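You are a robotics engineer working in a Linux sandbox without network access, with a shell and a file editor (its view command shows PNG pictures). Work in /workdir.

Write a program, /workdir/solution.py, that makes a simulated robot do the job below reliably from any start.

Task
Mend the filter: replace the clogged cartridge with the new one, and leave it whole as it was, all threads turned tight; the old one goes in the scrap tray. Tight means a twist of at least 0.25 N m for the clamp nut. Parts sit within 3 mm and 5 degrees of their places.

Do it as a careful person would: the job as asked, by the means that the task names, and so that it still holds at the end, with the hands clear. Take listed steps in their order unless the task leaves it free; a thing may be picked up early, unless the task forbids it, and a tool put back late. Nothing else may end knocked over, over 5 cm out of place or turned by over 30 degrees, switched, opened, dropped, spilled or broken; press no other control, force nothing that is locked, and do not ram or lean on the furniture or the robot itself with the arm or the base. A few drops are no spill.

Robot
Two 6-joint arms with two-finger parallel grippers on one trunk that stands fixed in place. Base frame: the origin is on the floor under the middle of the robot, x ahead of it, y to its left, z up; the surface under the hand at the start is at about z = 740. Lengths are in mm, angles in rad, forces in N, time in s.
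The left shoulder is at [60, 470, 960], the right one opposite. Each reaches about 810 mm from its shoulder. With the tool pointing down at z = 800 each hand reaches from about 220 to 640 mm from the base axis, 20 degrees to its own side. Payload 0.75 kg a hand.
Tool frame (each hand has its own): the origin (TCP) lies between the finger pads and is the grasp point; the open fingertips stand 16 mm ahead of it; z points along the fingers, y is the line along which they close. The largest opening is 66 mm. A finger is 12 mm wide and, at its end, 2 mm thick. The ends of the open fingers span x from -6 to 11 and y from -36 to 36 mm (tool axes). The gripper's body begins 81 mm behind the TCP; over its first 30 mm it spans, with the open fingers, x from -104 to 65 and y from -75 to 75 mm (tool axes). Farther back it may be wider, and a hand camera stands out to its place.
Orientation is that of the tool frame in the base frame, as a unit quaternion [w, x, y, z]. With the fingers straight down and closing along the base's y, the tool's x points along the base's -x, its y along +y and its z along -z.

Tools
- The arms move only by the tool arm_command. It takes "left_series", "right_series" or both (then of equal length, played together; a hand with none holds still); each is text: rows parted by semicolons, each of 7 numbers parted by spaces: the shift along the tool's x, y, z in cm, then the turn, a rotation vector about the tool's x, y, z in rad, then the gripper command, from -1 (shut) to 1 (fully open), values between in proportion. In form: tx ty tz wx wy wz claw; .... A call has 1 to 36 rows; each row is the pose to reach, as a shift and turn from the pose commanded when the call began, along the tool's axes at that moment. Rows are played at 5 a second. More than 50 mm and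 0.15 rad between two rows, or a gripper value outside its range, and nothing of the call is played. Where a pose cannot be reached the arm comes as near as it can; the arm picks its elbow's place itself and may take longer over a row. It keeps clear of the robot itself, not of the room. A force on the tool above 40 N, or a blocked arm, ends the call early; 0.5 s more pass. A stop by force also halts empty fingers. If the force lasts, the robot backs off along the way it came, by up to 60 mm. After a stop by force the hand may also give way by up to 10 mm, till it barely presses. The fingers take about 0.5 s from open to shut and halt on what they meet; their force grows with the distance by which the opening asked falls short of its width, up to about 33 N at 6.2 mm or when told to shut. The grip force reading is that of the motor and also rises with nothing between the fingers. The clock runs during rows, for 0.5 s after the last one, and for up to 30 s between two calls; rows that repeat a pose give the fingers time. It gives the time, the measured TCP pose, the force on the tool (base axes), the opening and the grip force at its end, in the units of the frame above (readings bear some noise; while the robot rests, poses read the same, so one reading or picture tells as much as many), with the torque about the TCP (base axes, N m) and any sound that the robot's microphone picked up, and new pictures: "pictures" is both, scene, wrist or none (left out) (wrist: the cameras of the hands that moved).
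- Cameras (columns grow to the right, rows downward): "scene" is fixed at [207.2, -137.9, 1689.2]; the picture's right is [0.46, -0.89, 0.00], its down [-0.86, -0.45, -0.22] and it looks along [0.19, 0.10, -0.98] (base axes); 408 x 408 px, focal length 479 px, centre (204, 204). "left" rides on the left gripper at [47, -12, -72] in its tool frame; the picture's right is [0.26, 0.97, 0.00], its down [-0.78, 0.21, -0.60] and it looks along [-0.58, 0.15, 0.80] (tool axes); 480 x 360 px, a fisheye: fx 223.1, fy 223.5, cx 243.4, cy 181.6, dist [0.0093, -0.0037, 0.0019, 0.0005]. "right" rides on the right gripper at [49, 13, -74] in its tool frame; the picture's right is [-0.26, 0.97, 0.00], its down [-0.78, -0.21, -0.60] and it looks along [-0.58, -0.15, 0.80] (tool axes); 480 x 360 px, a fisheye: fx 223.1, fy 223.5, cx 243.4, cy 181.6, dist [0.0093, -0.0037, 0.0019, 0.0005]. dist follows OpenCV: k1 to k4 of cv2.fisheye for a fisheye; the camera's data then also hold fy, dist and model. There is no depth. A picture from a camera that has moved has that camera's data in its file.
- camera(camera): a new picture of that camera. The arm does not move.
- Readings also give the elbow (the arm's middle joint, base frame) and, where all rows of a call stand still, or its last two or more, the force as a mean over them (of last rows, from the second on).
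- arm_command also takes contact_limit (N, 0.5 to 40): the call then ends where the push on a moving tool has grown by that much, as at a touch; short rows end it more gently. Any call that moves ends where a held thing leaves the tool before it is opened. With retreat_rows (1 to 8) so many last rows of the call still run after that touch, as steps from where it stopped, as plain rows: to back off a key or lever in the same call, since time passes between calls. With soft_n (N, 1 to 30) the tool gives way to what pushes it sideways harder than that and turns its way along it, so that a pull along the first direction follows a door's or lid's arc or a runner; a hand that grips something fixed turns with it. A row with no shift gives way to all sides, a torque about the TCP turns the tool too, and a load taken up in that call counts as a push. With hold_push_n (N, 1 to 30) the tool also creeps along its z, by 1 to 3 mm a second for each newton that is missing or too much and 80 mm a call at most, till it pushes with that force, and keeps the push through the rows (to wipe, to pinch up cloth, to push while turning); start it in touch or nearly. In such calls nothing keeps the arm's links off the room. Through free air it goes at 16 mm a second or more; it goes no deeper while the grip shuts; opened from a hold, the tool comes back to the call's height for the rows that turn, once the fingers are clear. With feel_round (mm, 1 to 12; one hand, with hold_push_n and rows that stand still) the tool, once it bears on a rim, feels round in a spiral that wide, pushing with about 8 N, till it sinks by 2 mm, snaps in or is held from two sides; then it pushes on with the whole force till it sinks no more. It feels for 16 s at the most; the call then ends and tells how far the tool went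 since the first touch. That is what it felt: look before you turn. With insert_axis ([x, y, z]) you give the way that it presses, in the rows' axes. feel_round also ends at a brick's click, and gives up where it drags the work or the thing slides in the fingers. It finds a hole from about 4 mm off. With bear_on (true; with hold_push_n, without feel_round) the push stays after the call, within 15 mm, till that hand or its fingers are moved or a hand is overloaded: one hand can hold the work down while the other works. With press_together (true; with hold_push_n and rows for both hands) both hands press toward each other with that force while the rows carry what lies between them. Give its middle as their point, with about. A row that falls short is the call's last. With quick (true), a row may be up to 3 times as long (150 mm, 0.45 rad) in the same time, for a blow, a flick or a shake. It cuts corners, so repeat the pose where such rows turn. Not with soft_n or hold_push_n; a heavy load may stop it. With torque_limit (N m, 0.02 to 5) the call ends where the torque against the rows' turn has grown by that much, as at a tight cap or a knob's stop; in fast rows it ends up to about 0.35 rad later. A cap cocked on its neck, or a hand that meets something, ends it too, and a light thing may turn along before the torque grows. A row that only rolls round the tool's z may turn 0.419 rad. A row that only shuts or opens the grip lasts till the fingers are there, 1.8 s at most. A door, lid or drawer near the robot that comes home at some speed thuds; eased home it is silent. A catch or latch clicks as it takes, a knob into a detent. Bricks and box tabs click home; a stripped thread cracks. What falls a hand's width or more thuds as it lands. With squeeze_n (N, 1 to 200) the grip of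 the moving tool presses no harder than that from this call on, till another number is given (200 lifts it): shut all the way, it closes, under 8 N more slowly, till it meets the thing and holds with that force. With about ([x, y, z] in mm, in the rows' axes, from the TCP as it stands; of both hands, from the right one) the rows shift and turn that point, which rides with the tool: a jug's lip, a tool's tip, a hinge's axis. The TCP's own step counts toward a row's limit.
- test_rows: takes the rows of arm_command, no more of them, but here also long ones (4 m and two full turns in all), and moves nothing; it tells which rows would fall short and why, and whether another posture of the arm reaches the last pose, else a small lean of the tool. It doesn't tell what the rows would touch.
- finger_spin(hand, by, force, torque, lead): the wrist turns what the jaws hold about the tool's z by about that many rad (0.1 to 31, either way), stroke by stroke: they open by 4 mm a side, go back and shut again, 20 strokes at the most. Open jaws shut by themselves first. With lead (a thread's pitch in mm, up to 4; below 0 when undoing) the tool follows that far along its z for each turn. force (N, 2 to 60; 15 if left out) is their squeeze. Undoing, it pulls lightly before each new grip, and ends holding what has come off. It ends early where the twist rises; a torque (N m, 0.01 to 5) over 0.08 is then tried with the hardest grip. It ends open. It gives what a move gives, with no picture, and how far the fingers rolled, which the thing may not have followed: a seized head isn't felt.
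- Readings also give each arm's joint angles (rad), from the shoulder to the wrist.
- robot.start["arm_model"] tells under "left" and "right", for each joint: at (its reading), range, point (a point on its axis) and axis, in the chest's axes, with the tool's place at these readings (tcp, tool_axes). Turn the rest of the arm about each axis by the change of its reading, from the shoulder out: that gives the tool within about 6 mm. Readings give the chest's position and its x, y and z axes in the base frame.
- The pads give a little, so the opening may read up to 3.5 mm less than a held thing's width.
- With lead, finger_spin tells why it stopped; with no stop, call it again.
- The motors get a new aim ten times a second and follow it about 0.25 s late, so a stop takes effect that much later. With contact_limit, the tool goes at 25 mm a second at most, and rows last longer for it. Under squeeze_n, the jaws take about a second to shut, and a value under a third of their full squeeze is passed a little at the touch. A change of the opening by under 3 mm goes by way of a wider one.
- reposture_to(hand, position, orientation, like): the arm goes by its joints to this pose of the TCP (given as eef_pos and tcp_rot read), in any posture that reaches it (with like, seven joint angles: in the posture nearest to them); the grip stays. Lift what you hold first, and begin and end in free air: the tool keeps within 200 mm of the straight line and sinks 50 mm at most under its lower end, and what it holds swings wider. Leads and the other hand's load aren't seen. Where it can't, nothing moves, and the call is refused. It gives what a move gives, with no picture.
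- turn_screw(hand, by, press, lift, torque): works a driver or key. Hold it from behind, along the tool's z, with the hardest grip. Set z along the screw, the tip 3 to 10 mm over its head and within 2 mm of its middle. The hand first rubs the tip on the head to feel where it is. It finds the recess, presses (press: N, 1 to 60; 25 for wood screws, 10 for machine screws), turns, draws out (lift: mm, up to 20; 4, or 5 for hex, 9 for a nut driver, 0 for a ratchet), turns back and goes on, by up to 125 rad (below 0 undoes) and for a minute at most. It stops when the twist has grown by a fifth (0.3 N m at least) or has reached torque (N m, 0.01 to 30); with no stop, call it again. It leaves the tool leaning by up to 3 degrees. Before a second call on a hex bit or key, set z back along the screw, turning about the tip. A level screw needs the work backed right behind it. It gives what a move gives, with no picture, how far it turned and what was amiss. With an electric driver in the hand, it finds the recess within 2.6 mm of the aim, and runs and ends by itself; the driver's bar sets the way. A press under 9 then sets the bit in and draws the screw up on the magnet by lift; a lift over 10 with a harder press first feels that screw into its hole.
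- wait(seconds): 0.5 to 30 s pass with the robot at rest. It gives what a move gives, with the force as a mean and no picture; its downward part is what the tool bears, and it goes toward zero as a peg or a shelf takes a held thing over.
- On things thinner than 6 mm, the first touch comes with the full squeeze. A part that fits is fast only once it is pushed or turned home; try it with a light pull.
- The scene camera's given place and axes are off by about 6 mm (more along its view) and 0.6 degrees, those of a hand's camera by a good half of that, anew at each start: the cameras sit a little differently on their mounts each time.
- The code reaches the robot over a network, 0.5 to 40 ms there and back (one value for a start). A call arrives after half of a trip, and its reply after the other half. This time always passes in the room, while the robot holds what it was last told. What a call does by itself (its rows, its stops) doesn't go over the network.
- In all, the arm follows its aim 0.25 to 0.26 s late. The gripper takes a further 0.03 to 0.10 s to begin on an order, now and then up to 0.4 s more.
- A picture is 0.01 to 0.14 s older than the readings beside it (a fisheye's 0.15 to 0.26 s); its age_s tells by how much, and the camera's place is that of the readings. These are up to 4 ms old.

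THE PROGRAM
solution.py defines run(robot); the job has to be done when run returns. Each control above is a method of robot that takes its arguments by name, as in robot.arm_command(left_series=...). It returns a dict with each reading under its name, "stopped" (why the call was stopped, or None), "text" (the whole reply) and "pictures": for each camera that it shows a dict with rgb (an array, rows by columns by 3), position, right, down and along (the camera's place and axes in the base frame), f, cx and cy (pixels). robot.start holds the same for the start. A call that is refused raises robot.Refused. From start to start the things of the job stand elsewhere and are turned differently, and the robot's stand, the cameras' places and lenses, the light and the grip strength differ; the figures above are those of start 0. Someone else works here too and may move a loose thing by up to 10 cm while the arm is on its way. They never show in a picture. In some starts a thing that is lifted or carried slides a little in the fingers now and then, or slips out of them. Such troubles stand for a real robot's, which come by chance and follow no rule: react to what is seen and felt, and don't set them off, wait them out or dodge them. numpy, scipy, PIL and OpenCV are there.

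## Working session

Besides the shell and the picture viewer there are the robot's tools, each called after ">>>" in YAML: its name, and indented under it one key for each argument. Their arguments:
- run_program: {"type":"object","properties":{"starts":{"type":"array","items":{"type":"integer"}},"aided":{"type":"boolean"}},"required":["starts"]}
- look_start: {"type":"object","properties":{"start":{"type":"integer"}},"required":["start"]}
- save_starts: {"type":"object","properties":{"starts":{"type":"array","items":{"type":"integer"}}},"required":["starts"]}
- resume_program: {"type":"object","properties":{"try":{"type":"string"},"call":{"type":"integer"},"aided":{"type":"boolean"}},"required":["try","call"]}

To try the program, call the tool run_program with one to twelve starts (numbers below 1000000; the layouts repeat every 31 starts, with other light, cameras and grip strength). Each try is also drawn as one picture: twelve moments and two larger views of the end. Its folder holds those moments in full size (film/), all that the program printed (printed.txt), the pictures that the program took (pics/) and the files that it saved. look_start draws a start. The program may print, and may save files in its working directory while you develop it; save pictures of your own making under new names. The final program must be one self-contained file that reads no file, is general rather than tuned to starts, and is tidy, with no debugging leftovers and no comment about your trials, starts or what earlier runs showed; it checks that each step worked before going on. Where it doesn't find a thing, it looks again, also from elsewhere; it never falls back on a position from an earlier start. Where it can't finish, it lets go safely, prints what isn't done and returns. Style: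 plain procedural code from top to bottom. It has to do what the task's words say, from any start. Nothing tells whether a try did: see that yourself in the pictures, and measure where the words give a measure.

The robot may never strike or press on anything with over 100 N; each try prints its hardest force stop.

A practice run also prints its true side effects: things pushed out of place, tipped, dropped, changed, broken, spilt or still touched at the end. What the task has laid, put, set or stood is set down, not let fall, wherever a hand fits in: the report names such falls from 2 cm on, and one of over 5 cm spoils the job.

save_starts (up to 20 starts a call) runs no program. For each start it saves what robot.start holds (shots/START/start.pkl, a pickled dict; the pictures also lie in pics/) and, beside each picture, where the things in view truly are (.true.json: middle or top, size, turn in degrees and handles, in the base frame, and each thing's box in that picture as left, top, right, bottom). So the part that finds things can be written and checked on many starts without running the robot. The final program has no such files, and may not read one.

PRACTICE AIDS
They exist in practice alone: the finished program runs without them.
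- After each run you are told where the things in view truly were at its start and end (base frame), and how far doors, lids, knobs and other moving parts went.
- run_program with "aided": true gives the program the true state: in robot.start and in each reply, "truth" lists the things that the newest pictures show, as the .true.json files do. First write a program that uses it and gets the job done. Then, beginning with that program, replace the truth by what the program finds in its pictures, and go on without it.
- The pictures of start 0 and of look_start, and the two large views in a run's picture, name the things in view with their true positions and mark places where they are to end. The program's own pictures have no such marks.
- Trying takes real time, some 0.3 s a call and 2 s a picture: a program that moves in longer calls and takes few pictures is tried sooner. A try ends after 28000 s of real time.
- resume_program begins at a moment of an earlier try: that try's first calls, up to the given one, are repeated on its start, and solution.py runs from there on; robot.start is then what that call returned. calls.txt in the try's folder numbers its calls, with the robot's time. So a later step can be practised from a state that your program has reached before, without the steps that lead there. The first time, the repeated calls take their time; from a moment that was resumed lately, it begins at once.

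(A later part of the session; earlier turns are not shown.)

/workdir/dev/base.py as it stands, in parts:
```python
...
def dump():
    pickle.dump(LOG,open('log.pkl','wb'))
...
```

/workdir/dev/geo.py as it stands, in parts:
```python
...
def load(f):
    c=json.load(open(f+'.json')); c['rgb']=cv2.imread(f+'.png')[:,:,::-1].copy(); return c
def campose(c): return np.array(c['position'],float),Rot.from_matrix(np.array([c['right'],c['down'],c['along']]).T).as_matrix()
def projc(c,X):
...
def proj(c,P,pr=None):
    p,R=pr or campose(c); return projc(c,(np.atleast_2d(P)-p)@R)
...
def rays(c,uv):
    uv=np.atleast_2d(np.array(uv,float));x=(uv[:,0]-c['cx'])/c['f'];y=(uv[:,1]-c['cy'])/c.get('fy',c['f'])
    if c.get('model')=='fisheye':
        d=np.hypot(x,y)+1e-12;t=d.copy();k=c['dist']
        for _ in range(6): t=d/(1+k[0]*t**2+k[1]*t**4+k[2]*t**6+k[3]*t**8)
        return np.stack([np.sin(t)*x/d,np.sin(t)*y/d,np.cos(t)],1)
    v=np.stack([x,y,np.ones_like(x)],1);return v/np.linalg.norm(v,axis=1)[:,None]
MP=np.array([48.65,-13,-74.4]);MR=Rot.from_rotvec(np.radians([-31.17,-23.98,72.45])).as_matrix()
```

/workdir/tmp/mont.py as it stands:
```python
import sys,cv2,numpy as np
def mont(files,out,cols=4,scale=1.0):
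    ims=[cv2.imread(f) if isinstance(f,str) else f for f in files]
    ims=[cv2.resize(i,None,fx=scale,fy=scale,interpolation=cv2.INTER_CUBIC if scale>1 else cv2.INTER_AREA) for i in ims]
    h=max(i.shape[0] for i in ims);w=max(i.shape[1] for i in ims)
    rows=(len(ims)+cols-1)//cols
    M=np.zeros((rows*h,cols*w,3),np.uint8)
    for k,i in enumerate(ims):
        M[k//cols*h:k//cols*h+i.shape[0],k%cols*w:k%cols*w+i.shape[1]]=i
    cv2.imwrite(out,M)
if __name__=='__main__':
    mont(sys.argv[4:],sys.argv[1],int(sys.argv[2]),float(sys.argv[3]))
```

View /workdir/tmp/a.png

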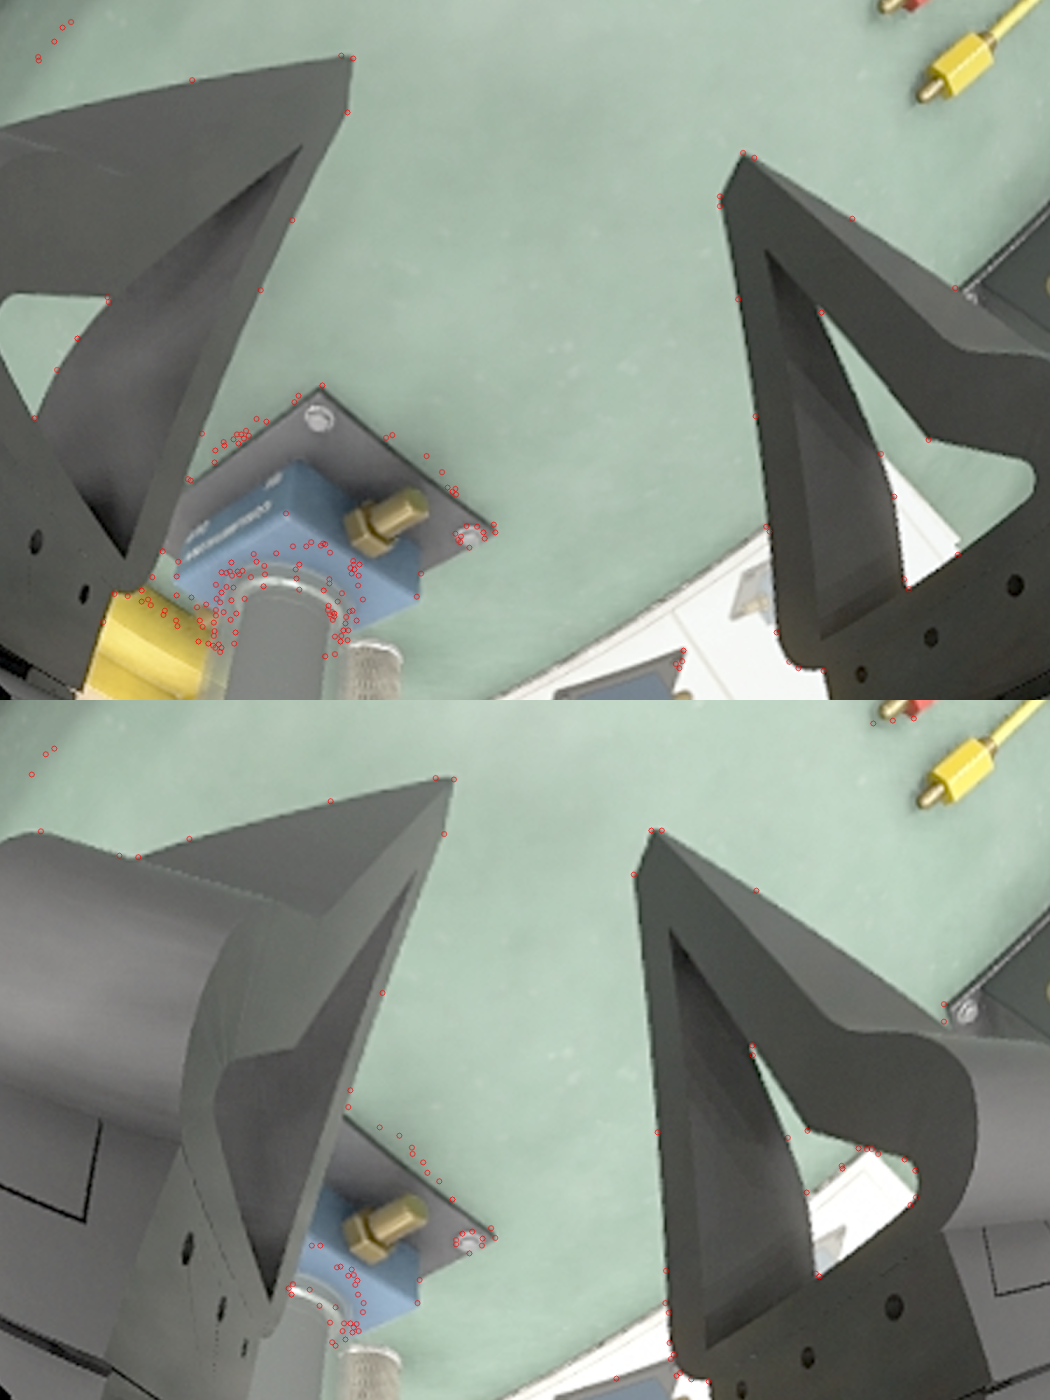

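```bash
cd /workdir; cat > tmp/f2.py <<'E'
import sys; sys.path[:0]=['dev','tmp']
from geo import *
D={}
for s in [5,2,0]:
  L=pickle.load(open(f'runs/003_start{s}/log.pkl','rb'))
  D[s]=[(L[i-1][3]['left_opening'],r['pictures']['left']) for i,(n,t,kw,r) in enumerate(L) if t=='fing']
c=D[5][2][1]
def onplane(uv,y):
    d=rays(c,uv)[0]@MR.T;return MP+d*(y-MP[1])/d[1]
for v in [(848,1030),(935,1037),(975,1110),(945,1225),(675,1365),(657,1132)]:
    print(onplane(np.array([v[0],v[1]-700])/2.8+[50,100],16.5))
for v in [(960,350),(1040,352),(777,632),(755,416)]: print(onplane(np.array(v)/2.8+[50,100],33))
for v in [(162,551),(260,290)]: print(onplane(np.array(v)/2.8+[50,100],-33))
for uv in [(45,149),(98,156),(438,238),(22,185)]:
    d=rays(c,uv)[0]@MR.T;print(uv,[(MP+d*(z-MP[2])/d[2]).round(1) for z in (-38,-44)])
def find(g,uv,n,reach):
    s=np.arange(-reach-1,reach+1.01,0.25)
    X=(uv[:,None]+s[None,:,None]*n[:,None]).astype(np.float32)
    pr=cv2.remap(g,X[...,0],X[...,1],cv2.INTER_CUBIC)
    gr=pr[:,4:]-pr[:,:-4];k=np.clip(gr.argmax(1),1,gr.shape[1]-2);i=np.arange(len(k))
    a,b,cc=gr[i,k-1],gr[i,k],gr[i,k+1]
    return s[2:-2][k]+0.25*np.clip(0.5*(a-cc)/np.minimum(a-2*b+cc,-1e-6),-1,1),b
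def pts(g,op,sg):
    h=op/2
    A=np.array([g[0],sg*h,16]);B=np.array([g[1],sg*h,16]);C=np.array([g[2],sg*h,-30]);A2=np.array([g[0],sg*(h+g[5]),16]);E=np.array([g[3],sg*(h+g[4]),-20])
    P=[];T=[]
    for a,b,ts in [(E,A2,np.linspace(0.2,.92,12)),(A,B,np.linspace(.25,.75,4)),(B,C,np.linspace(.08,.9,12))]:
        P+=[a+(b-a)*t for t in ts];T+=[(b-a)*sg/np.linalg.norm(b-a)]*len(ts)
    return np.array(P),np.array(T)
x=np.r_[8.2,-1.7,-3,18,12,2,np.zeros(18)];x[18:21]=[4.1,-2.5,-5.7]
def cam(x,j): e=x[6+6*j:12+6*j];return MP+e[:3],Rot.from_rotvec(np.radians(e[3:])).as_matrix()@MR
for reach in [12,6,3,2,2]:
    O=[]
    for j,s in enumerate(D):
        for op,c in D[s]:
            if op<12: continue
            g=cv2.GaussianBlur(c['rgb'][:,:,1].astype(np.float32),(0,0),0.7)
            for sg in (1,-1):
                P,T=pts(x,op,sg);uv=proj(c,P,cam(x,j));t=proj(c,P+.1*T,cam(x,j))-uv;t/=np.linalg.norm(t,axis=1)[:,None];n=np.c_[-t[:,1],t[:,0]]
                o,b=find(g,uv,n,reach);O.append((j,op,sg,c,uv+o[:,None]*n,n,b>5))
    def res(x): return np.r_[np.concatenate([((proj(c,pts(x,op,sg)[0],cam(x,j))-tg)*n).sum(1)*w for j,op,sg,c,tg,n,w in O]),x[6:]*np.tile([.1,.1,.1,1,1,1],3)]
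    r=least_squares(res,x,loss='soft_l1',f_scale=.3);x=r.x;print(reach,np.median(abs(r.fun)),x[:6],x[6:].reshape(3,6).round(2).tolist())
E
python3 tmp/f2.py
```

```text
[ 24.65  16.5  -45.46]
[ 30.84  16.5  -52.17]
[ 30.88  16.5  -57.95]
[ 25.72  16.5  -62.3 ]
[-10.96  16.5  -59.35]
[ -8.31  16.5  -31.31]
[ 22.58  33.   -43.06]
[ 29.18  33.   -49.65]
[-15.98  33.   -54.64]
[-10.13  33.   -25.41]
[ -7.1  -33.   -56.57]
[ -4.62 -33.   -24.09]
(45, 149) [array([ 19.7, -55.6, -38. ]), array([ 24.4, -48.6, -44. ])]
(98, 156) [array([ 21.1, -38.3, -38. ]), array([ 25.6, -34.1, -44. ])]
(438, 238) [array([ 15.5,  73.1, -38. ]), array([ 21. ,  58.9, -44. ])]
(22, 185) [array([  3.4, -72.9, -38. ]), array([ 10.9, -63.1, -44. ])]
12 0.26420683452914684 [ 7.24 -2.79 -8.91 15.81 13.14  1.62] [[-1.15, 3.23, -1.02, 1.61, 0.2, 0.51], [-0.97, 3.48, -0.65, 1.66, 0.01, 0.42], [2.68, 1.92, -7.58, 1.99, 0.11, 0.71]]
6 0.28824900981133916 [ 7.03 -2.96 -9.42 15.41 13.9   1.55] [[-1.08, 3.63, -1.04, 1.77, 0.05, 0.63], [-0.98, 3.64, -0.58, 1.7, -0.12, 0.51], [2.57, 1.94, -7.41, 1.98, 0.02, 0.75]]
3 0.2584455690950195 [ 7.04 -2.96 -9.46 15.35 14.06  1.53] [[-1.11, 3.59, -1.0, 1.74, 0.06, 0.63], [-0.95, 3.5, -0.5, 1.63, -0.16, 0.47], [2.56, 1.96, -7.42, 1.99, 0.03, 0.75]]
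2 0.250146843021193 [ 7.01 -2.97 -9.51 15.35 14.09  1.55] [[-1.11, 3.47, -0.99, 1.69, 0.04, 0.6], [-0.95, 3.43, -0.49, 1.6, -0.18, 0.46], [2.55, 1.92, -7.46, 1.97, 0.04, 0.74]]
2 0.25285557936671665 [ 7.07 -2.92 -9.53 15.34 14.15  1.48] [[-1.11, 3.47, -0.98, 1.69, 0.06, 0.6], [-0.94, 3.45, -0.48, 1.6, -0.17, 0.47], [2.55, 1.8, -7.42, 1.92, 0.04, 0.7]]
```

```bash
cd /workdir; python3 - <<'E'
s=open('tmp/f2.py').read()
s=s.replace("C=np.array([g[2],sg*h,-30])","C=np.array([g[2],sg*(h+g[24]),-30])").replace("np.zeros(18)]","np.zeros(18),4]").replace("x[6:]*np","x[6:24]*np").replace("x[6:].reshape","x[24],x[6:24].reshape").replace("8.2,-1.7,-3,","8.2,-1.7,-17,")
s=s[:s.index("for v in [(848")]+s[s.index("def find"):]
s+='''
for op,c,vs,sg in [(33,D[5][2][1],[(848,330),(935,337),(975,410),(945,525),(675,665)],1),(66,D[5][0][1],[(960,350),(1040,352),(777,632)],1)]:
  for v in vs:
    d=rays(c,np.array(v)/2.8+[50,100])[0]@MR.T;k=x[24]/46
    t=(op/2+k*(16-MP[2])-MP[1])/(d[1]+k*d[2]);print(MP+t*d-[0,op/2,0])
'''
exec(s)
E
```

```text
12 0.12320450256484666 [  7.16  -2.64 -19.    15.13  15.94   2.08] 4.552498823455544 [[-1.15, -0.09, -0.45, 0.04, 0.09, -0.22], [-0.95, 0.24, -0.12, 0.11, -0.1, -0.29], [2.63, -2.61, -6.82, -0.01, -0.01, -0.28]]
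6 0.12649053267405888 [  7.19  -2.66 -19.03  14.59  17.33   2.02] 4.5593179493987215 [[-1.18, 0.02, -0.48, 0.07, 0.13, -0.16], [-0.92, 0.34, -0.09, 0.14, -0.11, -0.23], [2.63, -2.49, -6.83, 0.03, -0.01, -0.22]]
3 0.1269178791464276 [  7.16  -2.67 -19.06  14.5   17.57   2.09] 4.5617294438159135 [[-1.21, 0.02, -0.48, 0.06, 0.15, -0.15], [-0.88, 0.34, -0.06, 0.14, -0.15, -0.23], [2.61, -2.52, -6.86, 0.02, 0.0, -0.22]]
2 0.13054163323838697 [  7.17  -2.69 -19.04  14.49  17.58   2.05] 4.558587253800285 [[-1.19, 0.01, -0.47, 0.06, 0.13, -0.16], [-0.91, 0.4, -0.13, 0.16, -0.11, -0.2], [2.64, -2.43, -6.83, 0.05, -0.02, -0.18]]
2 0.13355808349770545 [  7.16  -2.68 -19.05  14.5   17.58   2.07] 4.557039802736471 [[-1.18, -0.01, -0.45, 0.05, 0.12, -0.16], [-0.9, 0.39, -0.11, 0.16, -0.12, -0.2], [2.59, -2.48, -6.82, 0.02, 0.01, -0.2]]
[ 20.13   5.55 -40.01]
[ 27.05   6.28 -47.44]
[ 26.7    6.94 -54.08]
[ 19.93   7.45 -59.25]
[-25.32   7.11 -55.73]
[ 19.47   5.48 -39.33]
[ 26.57   6.17 -46.32]
[-25.42   6.71 -51.76]
```

```bash
cd /workdir; cat > dev/vis.py <<'E'
import cv2
import numpy as np
from scipy.optimize import least_squares
from scipy.spatial.transform import Rotation

UP = np.array([0.0, 0.0, 1.0])

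# ---------------------------------------------------------------- frames

def frame(place=(0, 0, 0), turn=(0, 0, 0)):
    """4 x 4 pose from a position and a rotation vector or matrix."""
    pose = np.eye(4)
    turn = np.asarray(turn, float)
    pose[:3, :3] = turn if turn.ndim == 2 else cv2.Rodrigues(turn)[0]
    pose[:3, 3] = place
    return pose


def inverse(pose):
    return frame(-pose[:3, :3].T @ pose[:3, 3], pose[:3, :3].T)


def carry(pose, points):
    return np.asarray(points, float) @ pose[:3, :3].T + pose[:3, 3]


def rotvec(pose):
    return Rotation.from_matrix(pose[:3, :3]).as_rotvec()


def unit(v):
    v = np.asarray(v, float)
    return v / (np.linalg.norm(v, axis=-1, keepdims=True) + 1e-12)


# ---------------------------------------------------------------- cameras

def given_pose(pic):
    axes = np.array([pic["right"], pic["down"], pic["along"]], float).T
    return frame(pic["position"], Rotation.from_matrix(axes).as_matrix())


def project(pic, points):
    """Pixels of points that are given in the camera's frame."""
    x, y, z = np.moveaxis(np.asarray(points, float), -1, 0)
    if pic.get("model") == "fisheye":
        r = np.hypot(x, y) + 1e-9
        angle = np.arctan2(r, z)
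        scale = angle * np.polyval([*pic["dist"][::-1], 1], angle ** 2) / r
    else:
        scale = 1 / np.maximum(z, 1)
    return np.stack([pic["cx"] + pic["f"] * x * scale,
                     pic["cy"] + pic.get("fy", pic["f"]) * y * scale], -1)


def rays(pic, pixels):
    """Unit rays of pixels, in the camera's frame."""
    u, v = np.moveaxis(np.asarray(pixels, float), -1, 0)
    x, y = (u - pic["cx"]) / pic["f"], (v - pic["cy"]) / pic.get("fy", pic["f"])
    if pic.get("model") != "fisheye":
        return unit(np.stack([x, y, np.ones_like(x)], -1))
    r = angle = np.hypot(x, y) + 1e-9
    for _ in range(4):
        angle = r / np.polyval([*pic["dist"][::-1], 1], angle ** 2)
    return np.stack([np.sin(angle) * x / r, np.sin(angle) * y / r, np.cos(angle)], -1)


def in_view(pic, pixels):
    rows, cols = pic["rgb"].shape[:2]
    u, v = pixels[..., 0], pixels[..., 1]
    inside = (u > 1) & (u < cols - 2) & (v > 1) & (v < rows - 2)
    if pic.get("model") == "fisheye":
        inside &= np.hypot(u - pic["cx"], v - pic["cy"]) < 236
    return inside


def sample(image, pixels):
    pixels = np.asarray(pixels, np.float32)
    return cv2.remap(image, pixels[..., 0], pixels[..., 1], cv2.INTER_CUBIC,
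                     borderMode=cv2.BORDER_REPLICATE)


HIDDEN, MAT, PLATE, BLOCK, RED, RED_TOP, STEEL, CAP, PLEATS, HOLE, SOOT, GLASS, YELLOW = range(13)
COLOURS = np.array([
    [0, 0, 0], [105, 140, 118], [100, 100, 108], [85, 120, 160], [150, 45, 42], [205, 75, 70],
    [165, 165, 168], [240, 240, 238], [165, 160, 145], [60, 60, 60], [45, 45, 42],
    [135, 155, 145], [190, 165, 55]], float)


def balanced(pic):
    """Adds the picture with its brightness and colour cast evened out on the green mat."""
    rgb = pic["rgb"].astype(np.float32)
    r, g, b = np.moveaxis(cv2.GaussianBlur(rgb, (0, 0), 2) + 1, -1, 0)
    mat = (g * g > 1.25 * r * b) & (g > 50) & (b > 0.85 * r) & (b < 1.1 * g)
    gain = COLOURS[MAT] / np.median(rgb[mat], 0) if mat.sum() > 1500 else np.ones(3)
    return dict(pic, colour=cv2.GaussianBlur(rgb * gain.astype(np.float32), (0, 0), 0.7), gain=gain)


# ---------------------------------------------------------------- shapes

def box(paint, half_x, half_y, foot, top, y=0.0):
    return "box", paint, np.array([-half_x, y - half_y, foot]), np.array([half_x, y + half_y, top])


def can(paint, radius, foot, top):
    return "can", paint, np.array([-radius, -radius, foot]), np.array([radius, radius, top])


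def ray_depths(shape, origin, directions):
    """How far each ray goes till it meets the shape (inf where it misses)."""
    kind, _, low, high = shape
    d = np.where(np.abs(directions) < 1e-9, 1e-9, directions)
    a, b = (low - origin) / d, (high - origin) / d
    enter, leave = np.minimum(a, b).max(-1), np.maximum(a, b).min(-1)
    if kind == "can":
        square = d[..., 0] ** 2 + d[..., 1] ** 2
        middle = -(d[..., :2] @ origin[:2]) / square
        spread = middle ** 2 - (origin[:2] @ origin[:2] - high[0] ** 2) / square
        root = np.sqrt(np.maximum(spread, 0))
        enter, leave = np.maximum(enter, middle - root), np.minimum(leave, middle + root)
    return np.where((enter < leave) & (enter > 0), enter, np.inf)


def paints_at(pic, bodies, pixels):
    """The paint and depth that bodies (pose in the camera's frame, shapes) show at pixels."""
    directions = rays(pic, pixels)
    paint, depth = np.full(pixels.shape[:-1], MAT), np.full(pixels.shape[:-1], np.inf)
    for pose, shapes in bodies:
        origin, local = inverse(pose)[:3, 3], directions @ pose[:3, :3]
        for shape in shapes:
            met = ray_depths(shape, origin, local)
            paint[met < depth] = shape[1]
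            depth = np.minimum(depth, met)
    paint[~in_view(pic, pixels)] = HIDDEN
    if "fingers" in pic:
        paint[sample(pic["fingers"], pixels) > 0] = HIDDEN
    return paint, depth


def outline(shape, eye, spacing):
    """Points and tangents along the edges of a shape as seen from eye."""
    kind, _, low, high = shape
    points, tangents, lines = [], [], []
    if kind == "box":
        corners = np.array([[x, y, z] for x in (low[0], high[0]) for y in (low[1], high[1])
                            for z in (low[2], high[2])])
        lines = [(corners[i], corners[i | bit]) for i in range(8) for bit in (1, 2, 4) if not i & bit]
    else:
        radius = high[0]
        angles = np.linspace(0, 2 * np.pi, max(20, int(2 * np.pi * radius / spacing)), endpoint=False)
        ring = np.stack([np.cos(angles), np.sin(angles), 0 * angles], 1)
        for z in (high[2], low[2])[:1 + int(high[2] - low[2] > 0.5)]:
            points.append(radius * ring + z * UP)
            tangents.append(np.cross(UP, ring))
        away = np.hypot(eye[0], eye[1])
        if away > radius:
            for side in (-1, 1):
                angle = np.arctan2(eye[1], eye[0]) + side * np.arccos(radius / away)
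                at = radius * np.array([np.cos(angle), np.sin(angle), 0])
                lines.append((at + low[2] * UP, at + high[2] * UP))
    for a, b in lines:
        across = np.linalg.norm(np.cross(b - a, unit((a + b) / 2 - eye)))
        along = np.linspace(0, 1, int(across / spacing) + 1)[1:-1, None]
        points.append(a + along * (b - a))
        tangents.append(np.repeat(unit(b - a)[None], len(along), 0))
    return np.concatenate(points), np.concatenate(tangents)


def edge_normals(pic, pose, points, tangents):
    pixels = project(pic, carry(pose, points))
    along = unit(project(pic, carry(pose, points + 0.05 * tangents)) - pixels)
    return pixels, np.stack([-along[:, 1], along[:, 0]], 1)


def visible_edges(pic, pose, shapes, others):
    """Edge points of a body that part two paints, and the change of colour across each."""
    eye = inverse(pose)[:3, 3]
    parts = [outline(s, eye, 4 * np.linalg.norm(eye - s[3][2] * UP) / pic["f"])
             for s in shapes if s[1] != HIDDEN]
    points, tangents = (np.concatenate(part) for part in zip(*parts))
    owner = np.concatenate([[i] * len(p[0]) for i, p in enumerate(parts)])
    pixels, normals = edge_normals(pic, pose, points, tangents)
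    probes = pixels[:, None] + np.array([-3, -0.15, 0.15, 3])[:, None] * normals[:, None]
    paint, depth = paints_at(pic, [(pose, shapes), *others], probes)
    keep = (paint[:, 0] == paint[:, 1]) & (paint[:, 2] == paint[:, 3]) & (paint[:, 1] != paint[:, 2])
    keep &= (paint != HIDDEN).all(1) & (np.abs(depth[:, 1:3].min(1) - np.linalg.norm(points - eye, axis=1)) < 12)
    change = COLOURS[paint[:, 2]] - COLOURS[paint[:, 1]]
    by_light = np.isin(paint, (CAP, HOLE, SOOT)).any(1) | np.isin(paint, (RED, RED_TOP)).all(1)
    change[~by_light] -= change[~by_light].mean(1, keepdims=True)
    pic["dbg"] = owner[keep], paint[keep]
    return points[keep], pixels[keep], normals[keep], change[keep]


def find_edges(pic, pixels, normals, change, reach):
    """Where, along each normal, the colour changes as expected, and how clearly (0 to 1)."""
    steps = np.arange(-reach - 1.5, reach + 1.6, 0.5)
    line = pixels[:, None] + steps[:, None] * normals[:, None]
    side = np.stack([normals[:, 1], -normals[:, 0]], 1)[:, None]
    colour = sum(sample(pic["colour"], line + k * side) for k in (-1.3, 0, 1.3)) / 3
    level = np.einsum("nsc,nc->ns", colour, change / (change ** 2).sum(1, keepdims=True))
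    rise, steps = level[:, 4:] - level[:, :-4], steps[2:-2]
    peak = (rise[:, 1:-1] >= rise[:, :-2]) & (rise[:, 1:-1] >= rise[:, 2:])
    score = np.where(peak, np.minimum(rise[:, 1:-1], 0.4), -1) * (1 - 0.4 * (steps[1:-1] / reach) ** 2)
    row, best = np.arange(len(pixels)), score.argmax(1) + 1
    a, b, c = rise[row, best - 1], rise[row, best], rise[row, best + 1]
    offset = steps[best] + 0.25 * np.clip((a - c) / np.minimum(a - 2 * b + c, -1e-6), -2, 2)
    return pixels + offset[:, None] * normals, np.clip((score.max(1) - 0.05) / 0.15, 0, 1)


def align(pic, pose, edges, guess, slack, pivot, reaches):
    """Moves a body's pose (camera frame) till its edges lie on those of the picture.

    slack: how far (mm, rad) it may stray from guess, about its own point pivot.
    Returns the pose and the share of the edge points that were found."""
    hub = frame(pivot)
    weight = 1 / np.asarray(slack, float)
    share = 0.0
    for reach in reaches:
        points, pixels, normals, change = edges(pose)
        if len(points) < 8:
            return pose, 0.0
        found, clear = find_edges(pic, pixels, normals, change, reach)
        for round_ in range(5):
            def miss(step):
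                moved = pose @ hub @ frame(step[:3], step[3:]) @ inverse(hub)
                return ((project(pic, carry(moved, points)) - found) * normals).sum(1)
            now = miss(np.zeros(6))
            slope = np.stack([(miss(1e-4 * axis) - now) / 1e-4 for axis in np.eye(6)], 1)
            scale = max(0.5, reach / (1.5 + 1.5 * round_))
            trust = clear / (1 + (now / scale) ** 2) / max(0.8, scale)
            strayed = inverse(guess @ hub) @ pose @ hub
            stray = np.r_[strayed[:3, 3], rotvec(strayed)]
            step = np.linalg.lstsq(np.vstack([slope * trust[:, None], np.diag(weight)]),
                                   -np.r_[now * trust, stray * weight], rcond=None)[0]
            pose = pose @ hub @ frame(step[:3], step[3:]) @ inverse(hub)
        share = float(np.mean((np.abs(now) < 1.0) & (clear > 0.2)))
    pic["fit"] = points, found, normals, clear, now
    return pose, share


def fit_body(pic, guess, shapes, slack, pivot, others=(), reaches=(8, 4, 2.5), start=None):
    return align(pic, guess if start is None else start,
                 lambda pose: visible_edges(pic, pose, shapes, others), guess, slack, pivot, reaches)


FX = 0.0
FINGER_LINES = np.array([[[14.5, 17.6, -20], [7.2, 2.1, 16]], [[7.2, 0, 16], [-2.7, 0, 16]],
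                         [[-2.7, 0, 16], [-19.05, 4.56, -30]]])
FINGER_HULLS = [np.array([[7.2, 0, 16], [7.2, 2.1, 16], [-2.7, 0, 16], [-28, 7, -56], [20, 5.5, -40],
                          [19, 27, -40], [14.5, 17.6, -20], [-19, 4.6, -30], [-11, 2.3, -7]]),
                np.array([[20, 5.5, -40], [27, 6, -47], [27, 7, -55], [20, 7, -62], [-28, 7, -56],
                          [-28, 9, -75], [-28, 35, -75], [20, 32, -62], [27, 30, -55], [27, 30, -46],
                          [19, 29, -38]])]


def finger_points(points, side, opening):
    return (points + [FX, opening / 2, 0]) * [1, side, 1]


def finger_mask(pic, mount, opening):
    mask = np.zeros(pic["rgb"].shape[:2], np.uint8)
    for side in (-1, 1):
        for hull in FINGER_HULLS:
            between = (hull[:, None] + hull[None]).reshape(-1, 3) / 2
            pixels = project(pic, carry(inverse(mount), finger_points(between, side, opening)))
            cv2.fillConvexPoly(mask, cv2.convexHull(np.round(pixels).astype(np.int32)), 1)
    return cv2.dilate(mask, np.ones((5, 5), np.uint8))


def fit_mount(pic, mount, opening):
    """The hand camera's true pose in the tool frame, from the outline of the fingers."""
    points, tangents = [], []
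    for side in (-1, 1):
        spots = (np.linspace(0.2, 0.92, 14), np.linspace(0.25, 0.75, 5), np.linspace(0.08, 0.9, 14))
        for (a, b), along in zip(finger_points(FINGER_LINES, side, opening), spots):
            points += [a + t * (b - a) for t in along]
            tangents += [side * unit(b - a)] * len(along)
    points, tangents = np.array(points), np.array(tangents)
    change = np.tile([60.0, 90.0, 70.0], (len(points), 1))
    pose, share = align(pic, inverse(mount), lambda p: (points, *edge_normals(pic, p, points, tangents), change),
                        inverse(mount), [4, 4, 5, 0.006, 0.006, 0.006], mount[:3, 3], (16, 10, 5, 2.5, 2))
    return inverse(pose), share


MOUNT = frame([48.65, -13, -74.4], np.radians([-31.17, -23.98, 72.45]))
E
cat > dev/dbg.py <<'E'
import pickle, numpy as np, cv2, sys
from scipy.spatial.transform import Rotation as Rot
sys.path[:0]=['/workdir/tmp']
from mont import mont
np.set_printoptions(precision=2, suppress=True, linewidth=170)
def log(run): return pickle.load(open(f'/workdir/runs/{run}/log.pkl','rb'))
def rd(r,h='left'):
    w,x,y,z=r[h+'_tcp_rot'];T=np.eye(4);T[:3,:3]=Rot.from_quat([x,y,z,w]).as_matrix();T[:3,3]=r[h+'_eef_pos'];return T
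def shots(L,cam='left'):
    out=[];last=None
    for i,(n,t,kw,r) in enumerate(L):
        if 'left_eef_pos' in r: last=r
        if cam in (r.get('pictures') or {}): out.append((i,t,last,r['pictures'][cam],r.get('truth')))
    return out
def draw(pic,k=3,crop=None,im=None):
    if im is None: im=cv2.resize(pic['rgb'][:,:,::-1],None,fx=k,fy=k,interpolation=cv2.INTER_CUBIC)
    if 'fit' in pic:
        P,f,n,c,e=pic['fit']
        for a,b,cc,ee in zip(f,n,c,e):
            m=a+ee*b
            cv2.circle(im,tuple(np.round((m+.5)*k-.5).astype(int)),1,(0,255,0) if abs(ee)<1 and cc>.2 else (0,0,255),-1)
    return im if crop is None else im[crop[1]*k:crop[3]*k,crop[0]*k:crop[2]*k]
E
cat > tmp/ba2.py <<'E'
import sys; sys.path[:0]=['dev','tmp']
from vis import *; from dbg import *
g=np.array([50,70,4,34,42,19,130.,40])
def model(g): return [box(PLATE,g[0],g[1],0,g[2]),box(BLOCK,g[3],g[4],g[2],g[7]),can(RED,g[5],g[6],143.95),can(RED_TOP,g[5],143.95,144),can(HIDDEN,29,40,116),box(HIDDEN,12,76,10,34)]
def model(g): return [box(PLATE,g[0],g[1],0,g[2]),box(BLOCK,g[3],g[4],g[2],g[7]),can(RED,g[5],g[6],143.95),can(RED_TOP,g[5],143.95,144),box(HIDDEN,12,76,10,34),can(HIDDEN,10,116,130)]
V=[]
for s,c in [(2,(465,110)),(5,(415,110)),(0,(415,10))]:
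    S=shots(log(f'003_start{s}'))
    mount,sh=fit_mount(balanced(S[1][3]),MOUNT,S[1][2]['left_opening']);print(mount[:3,3],np.degrees(rotvec(mount@inverse(MOUNT))),sh)
    for i,t,r,pic,_ in S:
        if t not in('roll','view','hys'): continue
        pic=balanced(pic);pic['fingers']=finger_mask(pic,mount,r['left_opening'])
        guess=inverse(rd(r)@mount)@frame([*c,740])
        col=pic['colour'];red=((col[...,0]-col[...,1])>60)&(col[...,1]-col[...,2]<18)
        n,lab,st,cen=cv2.connectedComponentsWithStats(red.astype(np.uint8));k=1+st[1:,4].argmax()
        a=unit(carry(guess,[0,0,136]));b=rays(pic,cen[k]);st=frame(turn=np.cross(a,b))@guess
        V.append([s,t,r,pic,guess,st,mount,c])
for it in range(4):
    for v in V:
        if it<3 and v[1]=='hys': continue
        v[5],sh=fit_body(v[3],v[4],model(g),[15,15,15,.1,.1,.1],[0,0,140],others=[(v[5],[can(GLASS,29.5,40,116)])],reaches=(20,12,6,3) if it==0 or v[1]=='hys' else (4,2.5),start=v[5])
        v[3]['sh']=sh
    A=[];B=[]
    for v in V:
        if v[1]=='hys': continue
        pic=v[3];P,f,n,c,e=pic['fit'];ow,pa=pic['dbg']
        def miss(P,st): return ((project(pic,carry(v[5]@frame(st[:3],st[3:]),P))-f)*n).sum(1)
        e=miss(P,np.zeros(6));J=np.stack([(miss(P,1e-4*a)-e)/1e-4 for a in np.eye(6)],1)
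        D=np.zeros((len(g),len(P),3))
        for j,(o,ax) in enumerate([(0,0),(0,1),(0,2),(1,0),(1,1)]):
            m=(abs(abs(P[:,ax])-g[j])<1e-6)&((ow==o)|(j==2));D[j,m,ax]=np.sign(P[m,ax])
        m=ow>=2;D[5,m,:2]=P[m,:2]/g[5];D[6,m&(abs(P[:,2]-g[6])<1e-6),2]=1;D[7,(ow==1)&(abs(P[:,2]-g[7])<1e-6),2]=1
        G=np.stack([(miss(P+1e-3*d,np.zeros(6))-e)/1e-3 for d in D],1)
        w=(c/(1+(e/(1.5 if it==0 else .6))**2))[:,None]
        J*=w;Q=np.eye(len(P))-J@np.linalg.pinv(J);A.append(Q@(G*w));B.append(Q@(e*w[:,0]))
    A=np.vstack(A);B=np.concatenate(B)
    if it<3: g=g-np.linalg.lstsq(np.vstack([A,np.diag([0,0,0.5,0,0,0,.5,1e3])]),np.r_[B,np.zeros(8)],rcond=None)[0]
    print(g,B.std(),np.array([v[3].get('sh',1) for v in V]).min())
for v in V:
    T=frame([*v[7],740])@inverse(v[5])@inverse(v[6]);R=rd(v[2])
    if v[0]!=5 or v[1]!='hys':print(v[0],v[1],'%.2f'%v[3]['sh'],T[:3,3]-R[:3,3],np.degrees(rotvec(T@inverse(R))))
mont([draw(V[i][3],3,(110,0,370,240)) for i in (0,3,11,12,2*43+1,2*43+13)],'tmp/a.png',3,0.7)
pickle.dump([(v[0],v[1],v[2],v[5],v[6],v[7]) for v in V],open('tmp/V.pkl','wb'))
E
time python3 tmp/ba2.py
```

```text
[ 47.69 -12.73 -74.53] [ 0.1  -0.06 -0.23] 1.0
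[ 47.41 -13.   -74.48] [ 0.03  0.05 -0.16] 1.0
[ 51.51 -15.49 -81.67] [ 0.06 -0.01 -0.18] 1.0
[ 51.6   71.67   3.9   34.37  42.02  18.58 129.75  40.  ] 0.3261807039283334 0.4666666666666667
[ 52.55  72.81   4.55  35.11  42.81  18.67 129.58  40.  ] 0.15949776699822343 0.45930232558139533
[ 53.09  73.68   4.96  35.53  43.45  18.74 129.47  40.  ] 0.16083210140351184 0.5
[ 53.09  73.68   4.96  35.53  43.45  18.74 129.47  40.  ] 0.1673053808857568 0.5085714285714286
2 roll 0.89 [-0.4   5.08 -0.17] [-1.57  2.33  2.23]
2 roll 0.85 [-0.74  4.25 -0.03] [-0.74  2.34  2.24]
2 roll 0.84 [-0.57  4.03 -0.17] [-0.72  2.34  2.25]
2 roll 0.71 [-0.3   3.96 -0.33] [-0.73  2.37  2.34]
2 roll 0.88 [-0.76  4.41  0.18] [-0.79  2.29  2.09]
2 roll 0.88 [-0.02  5.15 -0.44] [-1.45  2.43  2.34]
2 roll 0.85 [ 0.15  4.95 -0.52] [-1.44  2.38  2.38]
2 roll 0.86 [ 1.54  4.98 -0.23] [-1.43  3.82  2.27]
2 roll 0.84 [ 1.32  4.66 -0.51] [-1.48  3.71  2.35]
2 roll 0.89 [-0.13  5.15 -0.19] [-1.49  2.42  2.27]
2 view 0.94 [-0.3   4.13 -0.59] [-1.48  2.56  2.7 ]
2 view 0.90 [ 0.67  4.12 -0.32] [-1.18  2.64  3.32]
2 view 0.51 [ 2.68  5.06 -8.67] [-1.3   1.8   3.69]
2 view 0.91 [ 0.1   3.39 -0.1 ] [-1.3   2.31  3.24]
2 view 0.88 [ 0.62  5.23 -0.38] [-0.99  2.84  3.03]
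2 view 0.89 [-0.24  5.01 -0.64] [-1.53  2.33  2.22]
2 hys 0.89 [ 0.08  5.12 -0.45] [-1.47  2.46  2.35]
2 hys 0.88 [-0.01  5.09  0.07] [-1.56  2.46  2.23]
2 hys 0.90 [-0.3   5.21 -0.06] [-1.54  2.4   2.23]
2 hys 0.89 [0.04 5.09 0.04] [-1.44  2.51  2.36]
2 hys 0.89 [ 0.2   4.86 -0.11] [-1.42  2.48  2.41]
2 hys 0.89 [0.5  4.63 0.31] [-1.46  2.48  2.47]
2 hys 0.89 [ 0.44  4.65 -0.12] [-1.45  2.51  2.52]
2 hys 0.90 [-0.01  4.81 -0.35] [-1.4   2.51  2.48]
2 hys 0.90 [-0.07  4.84 -0.18] [-1.49  2.43  2.42]
2 hys 0.90 [-0.34  4.73 -0.31] [-1.54  2.4   2.4 ]
2 hys 0.88 [-0.08  4.83 -0.42] [-1.55  2.5   2.3 ]
2 hys 0.88 [-0.28  4.75 -0.23] [-1.59  2.5   2.37]
2 hys 0.88 [-0.26  4.75 -0.31] [-1.59  2.52  2.42]
2 hys 0.87 [-0.11  4.98 -0.38] [-1.54  2.45  2.33]
2 hys 0.90 [ 0.02  5.12 -0.42] [-1.52  2.42  2.42]
2 hys 0.90 [ 0.03  5.37 -0.38] [-1.48  2.43  2.32]
2 hys 0.90 [-0.01  5.07 -0.38] [-1.44  2.5   2.29]
2 hys 0.90 [ 0.01  5.09 -0.17] [-1.53  2.49  2.33]
2 hys 0.89 [-0.14  4.86 -0.25] [-1.49  2.42  2.39]
2 hys 0.90 [-0.27  5.11 -0.22] [-1.54  2.46  2.29]
2 hys 0.90 [-0.28  5.1  -0.2 ] [-1.47  2.4   2.25]
2 hys 0.90 [ 0.12  5.17 -0.65] [-1.46  2.42  2.36]
2 hys 0.89 [ 0.02  5.16 -0.17] [-1.55  2.43  2.39]
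2 hys 0.90 [0.29 5.09 0.28] [-1.47  2.43  2.4 ]
2 hys 0.89 [ 0.08  4.91 -0.46] [-1.52  2.46  2.44]
2 hys 0.89 [ 0.38  4.68 -0.48] [-1.49  2.35  2.35]
2 hys 0.89 [ 0.05  5.01 -0.1 ] [-1.53  2.48  2.35]
5 roll 0.90 [ 2.32  0.09 -2.57] [ 3.73 -3.63 -2.98]
5 roll 0.93 [ 1.82 -0.57 -2.51] [ 4.08 -3.7  -3.19]
5 roll 0.83 [ 1.71 -1.18 -2.53] [ 4.23 -3.73 -3.06]
5 roll 0.79 [ 3.42 -2.07 -2.05] [ 4.16 -2.29 -2.8 ]
5 roll 0.93 [ 1.92 -0.79 -2.49] [ 4.25 -3.61 -3.18]
5 roll 0.88 [ 2.    0.   -2.46] [ 3.73 -3.64 -2.86]
5 roll 0.85 [ 2.74  0.09 -2.6 ] [ 3.76 -3.74 -2.97]
5 roll 0.86 [ 3.86  0.38 -2.33] [ 3.61 -2.51 -3.05]
5 roll 0.83 [ 4.28 -0.4  -2.56] [ 3.67 -2.61 -2.86]
5 roll 0.88 [ 2.16  0.29 -2.32] [ 3.74 -3.64 -2.92]
5 view 0.95 [ 4.11  0.32 -3.28] [ 3.87 -3.25 -3.1 ]
5 view 0.71 [3.84 0.44 0.14] [ 3.43 -0.42 -3.97]
5 view 0.93 [ 2.2  -2.26 -1.56] [ 3.73 -2.01 -5.39]
5 view 0.91 [ 3.17 -0.43 -2.12] [ 4.34 -3.25 -3.78]
5 view 0.89 [ 3.87 -0.02 -2.24] [ 3.33 -3.27 -4.1 ]
5 view 0.89 [ 2.36  0.2  -2.63] [ 3.76 -3.67 -2.98]
0 roll 0.89 [-0.56  4.94 -7.77] [ 2.22 -1.41  1.38]
0 roll 0.88 [ 0.05  3.6  -3.6 ] [ 1.61 -1.7   1.14]
0 roll 0.85 [-0.69  2.75 -3.14] [ 2.46 -1.88  1.17]
0 roll 0.77 [ 0.47  2.71 -3.25] [ 2.68 -0.15  1.35]
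0 roll 0.88 [ 0.01  3.59 -3.59] [ 1.61 -1.86  1.13]
0 roll 0.90 [ 0.2   3.63 -4.26] [ 1.64 -1.76  1.29]
0 roll 0.85 [ 0.93  3.08 -3.95] [ 1.67 -1.78  1.32]
0 roll 0.86 [ 1.84  3.25 -3.59] [ 1.5  -0.51  1.29]
0 roll 0.80 [ 1.23  3.39 -4.4 ] [ 1.56 -0.45  1.48]
0 roll 0.90 [ 0.36  3.68 -4.17] [ 1.55 -1.81  1.33]
0 view 0.89 [ 5.54 -2.24  1.71] [ 1.06 -2.34  0.84]
0 view 0.91 [ 3.63  1.42 -2.92] [ 2.07 -1.5   0.47]
0 view 0.90 [ 3.36  1.84 -2.86] [ 1.84 -0.58 -0.61]
0 view 0.63 [ 6.32 -6.05 -6.67] [ 4.67 -0.11  0.17]
0 view 0.91 [ 3.89  2.   -2.86] [ 1.7  -1.45  0.26]
0 view 0.91 [ -1.04   5.78 -10.24] [ 2.62 -1.    1.23]
0 hys 0.91 [ 0.54  3.55 -3.85] [ 1.64 -1.82  1.28]
0 hys 0.91 [ 0.46  3.6  -3.62] [ 1.67 -1.83  1.2 ]
0 hys 0.88 [ 2.3   1.73 -2.61] [ 1.56 -1.9   1.07]
0 hys 0.94 [ 2.67  1.55 -3.11] [ 1.65 -1.81  0.93]
0 hys 0.92 [ 2.57  1.85 -3.25] [ 1.79 -1.77  0.85]
0 hys 0.94 [ 2.9   1.56 -3.49] [ 1.83 -1.74  0.81]
0 hys 0.89 [ 2.96  1.62 -3.19] [ 1.76 -1.77  0.71]
0 hys 0.93 [ 2.74  1.79 -3.12] [ 1.72 -1.79  0.74]
0 hys 0.94 [ 2.54  1.58 -3.38] [ 1.76 -1.75  0.86]
0 hys 0.90 [ 2.59  1.61 -3.03] [ 1.66 -1.79  0.9 ]
0 hys 0.89 [ 2.3   1.33 -3.15] [ 1.66 -1.79  0.91]
0 hys 0.87 [ 2.38  1.56 -3.27] [ 1.79 -1.73  0.99]
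0 hys 0.86 [ 2.5   1.67 -3.05] [ 1.77 -1.81  0.95]
0 hys 0.88 [ 2.61  1.76 -3.24] [ 1.73 -1.73  0.96]
0 hys 0.92 [ 2.39  1.92 -2.86] [ 1.62 -1.81  0.9 ]
0 hys 0.95 [ 2.58  1.85 -3.44] [ 1.8  -1.7   0.85]
0 hys 0.94 [ 2.57  1.62 -3.09] [ 1.69 -1.75  0.86]
0 hys 0.93 [ 2.42  1.82 -3.  ] [ 1.72 -1.78  0.94]
0 hys 0.91 [ 2.49  1.75 -3.08] [ 1.7  -1.65  1.01]
0 hys 0.89 [ 2.23  1.86 -3.21] [ 1.59 -1.75  0.98]
0 hys 0.90 [ 2.45  1.98 -3.07] [ 1.7  -1.77  0.81]
0 hys 0.88 [ 2.31  1.79 -2.93] [ 1.68 -1.87  0.95]
0 hys 0.92 [ 2.67  1.55 -3.19] [ 1.74 -1.7   0.81]
0 hys 0.93 [ 2.58  1.77 -3.3 ] [ 1.79 -1.8   0.87]
0 hys 0.94 [ 2.83  1.82 -2.99] [ 1.7  -1.8   0.78]
0 hys 0.95 [ 2.67  1.54 -3.04] [ 1.71 -1.84  0.8 ]
0 hys 0.93 [ 2.61  1.42 -3.19] [ 1.69 -1.82  0.81]
real	0m9.946s
user	0m9.764s
sys	0m0.623s
```

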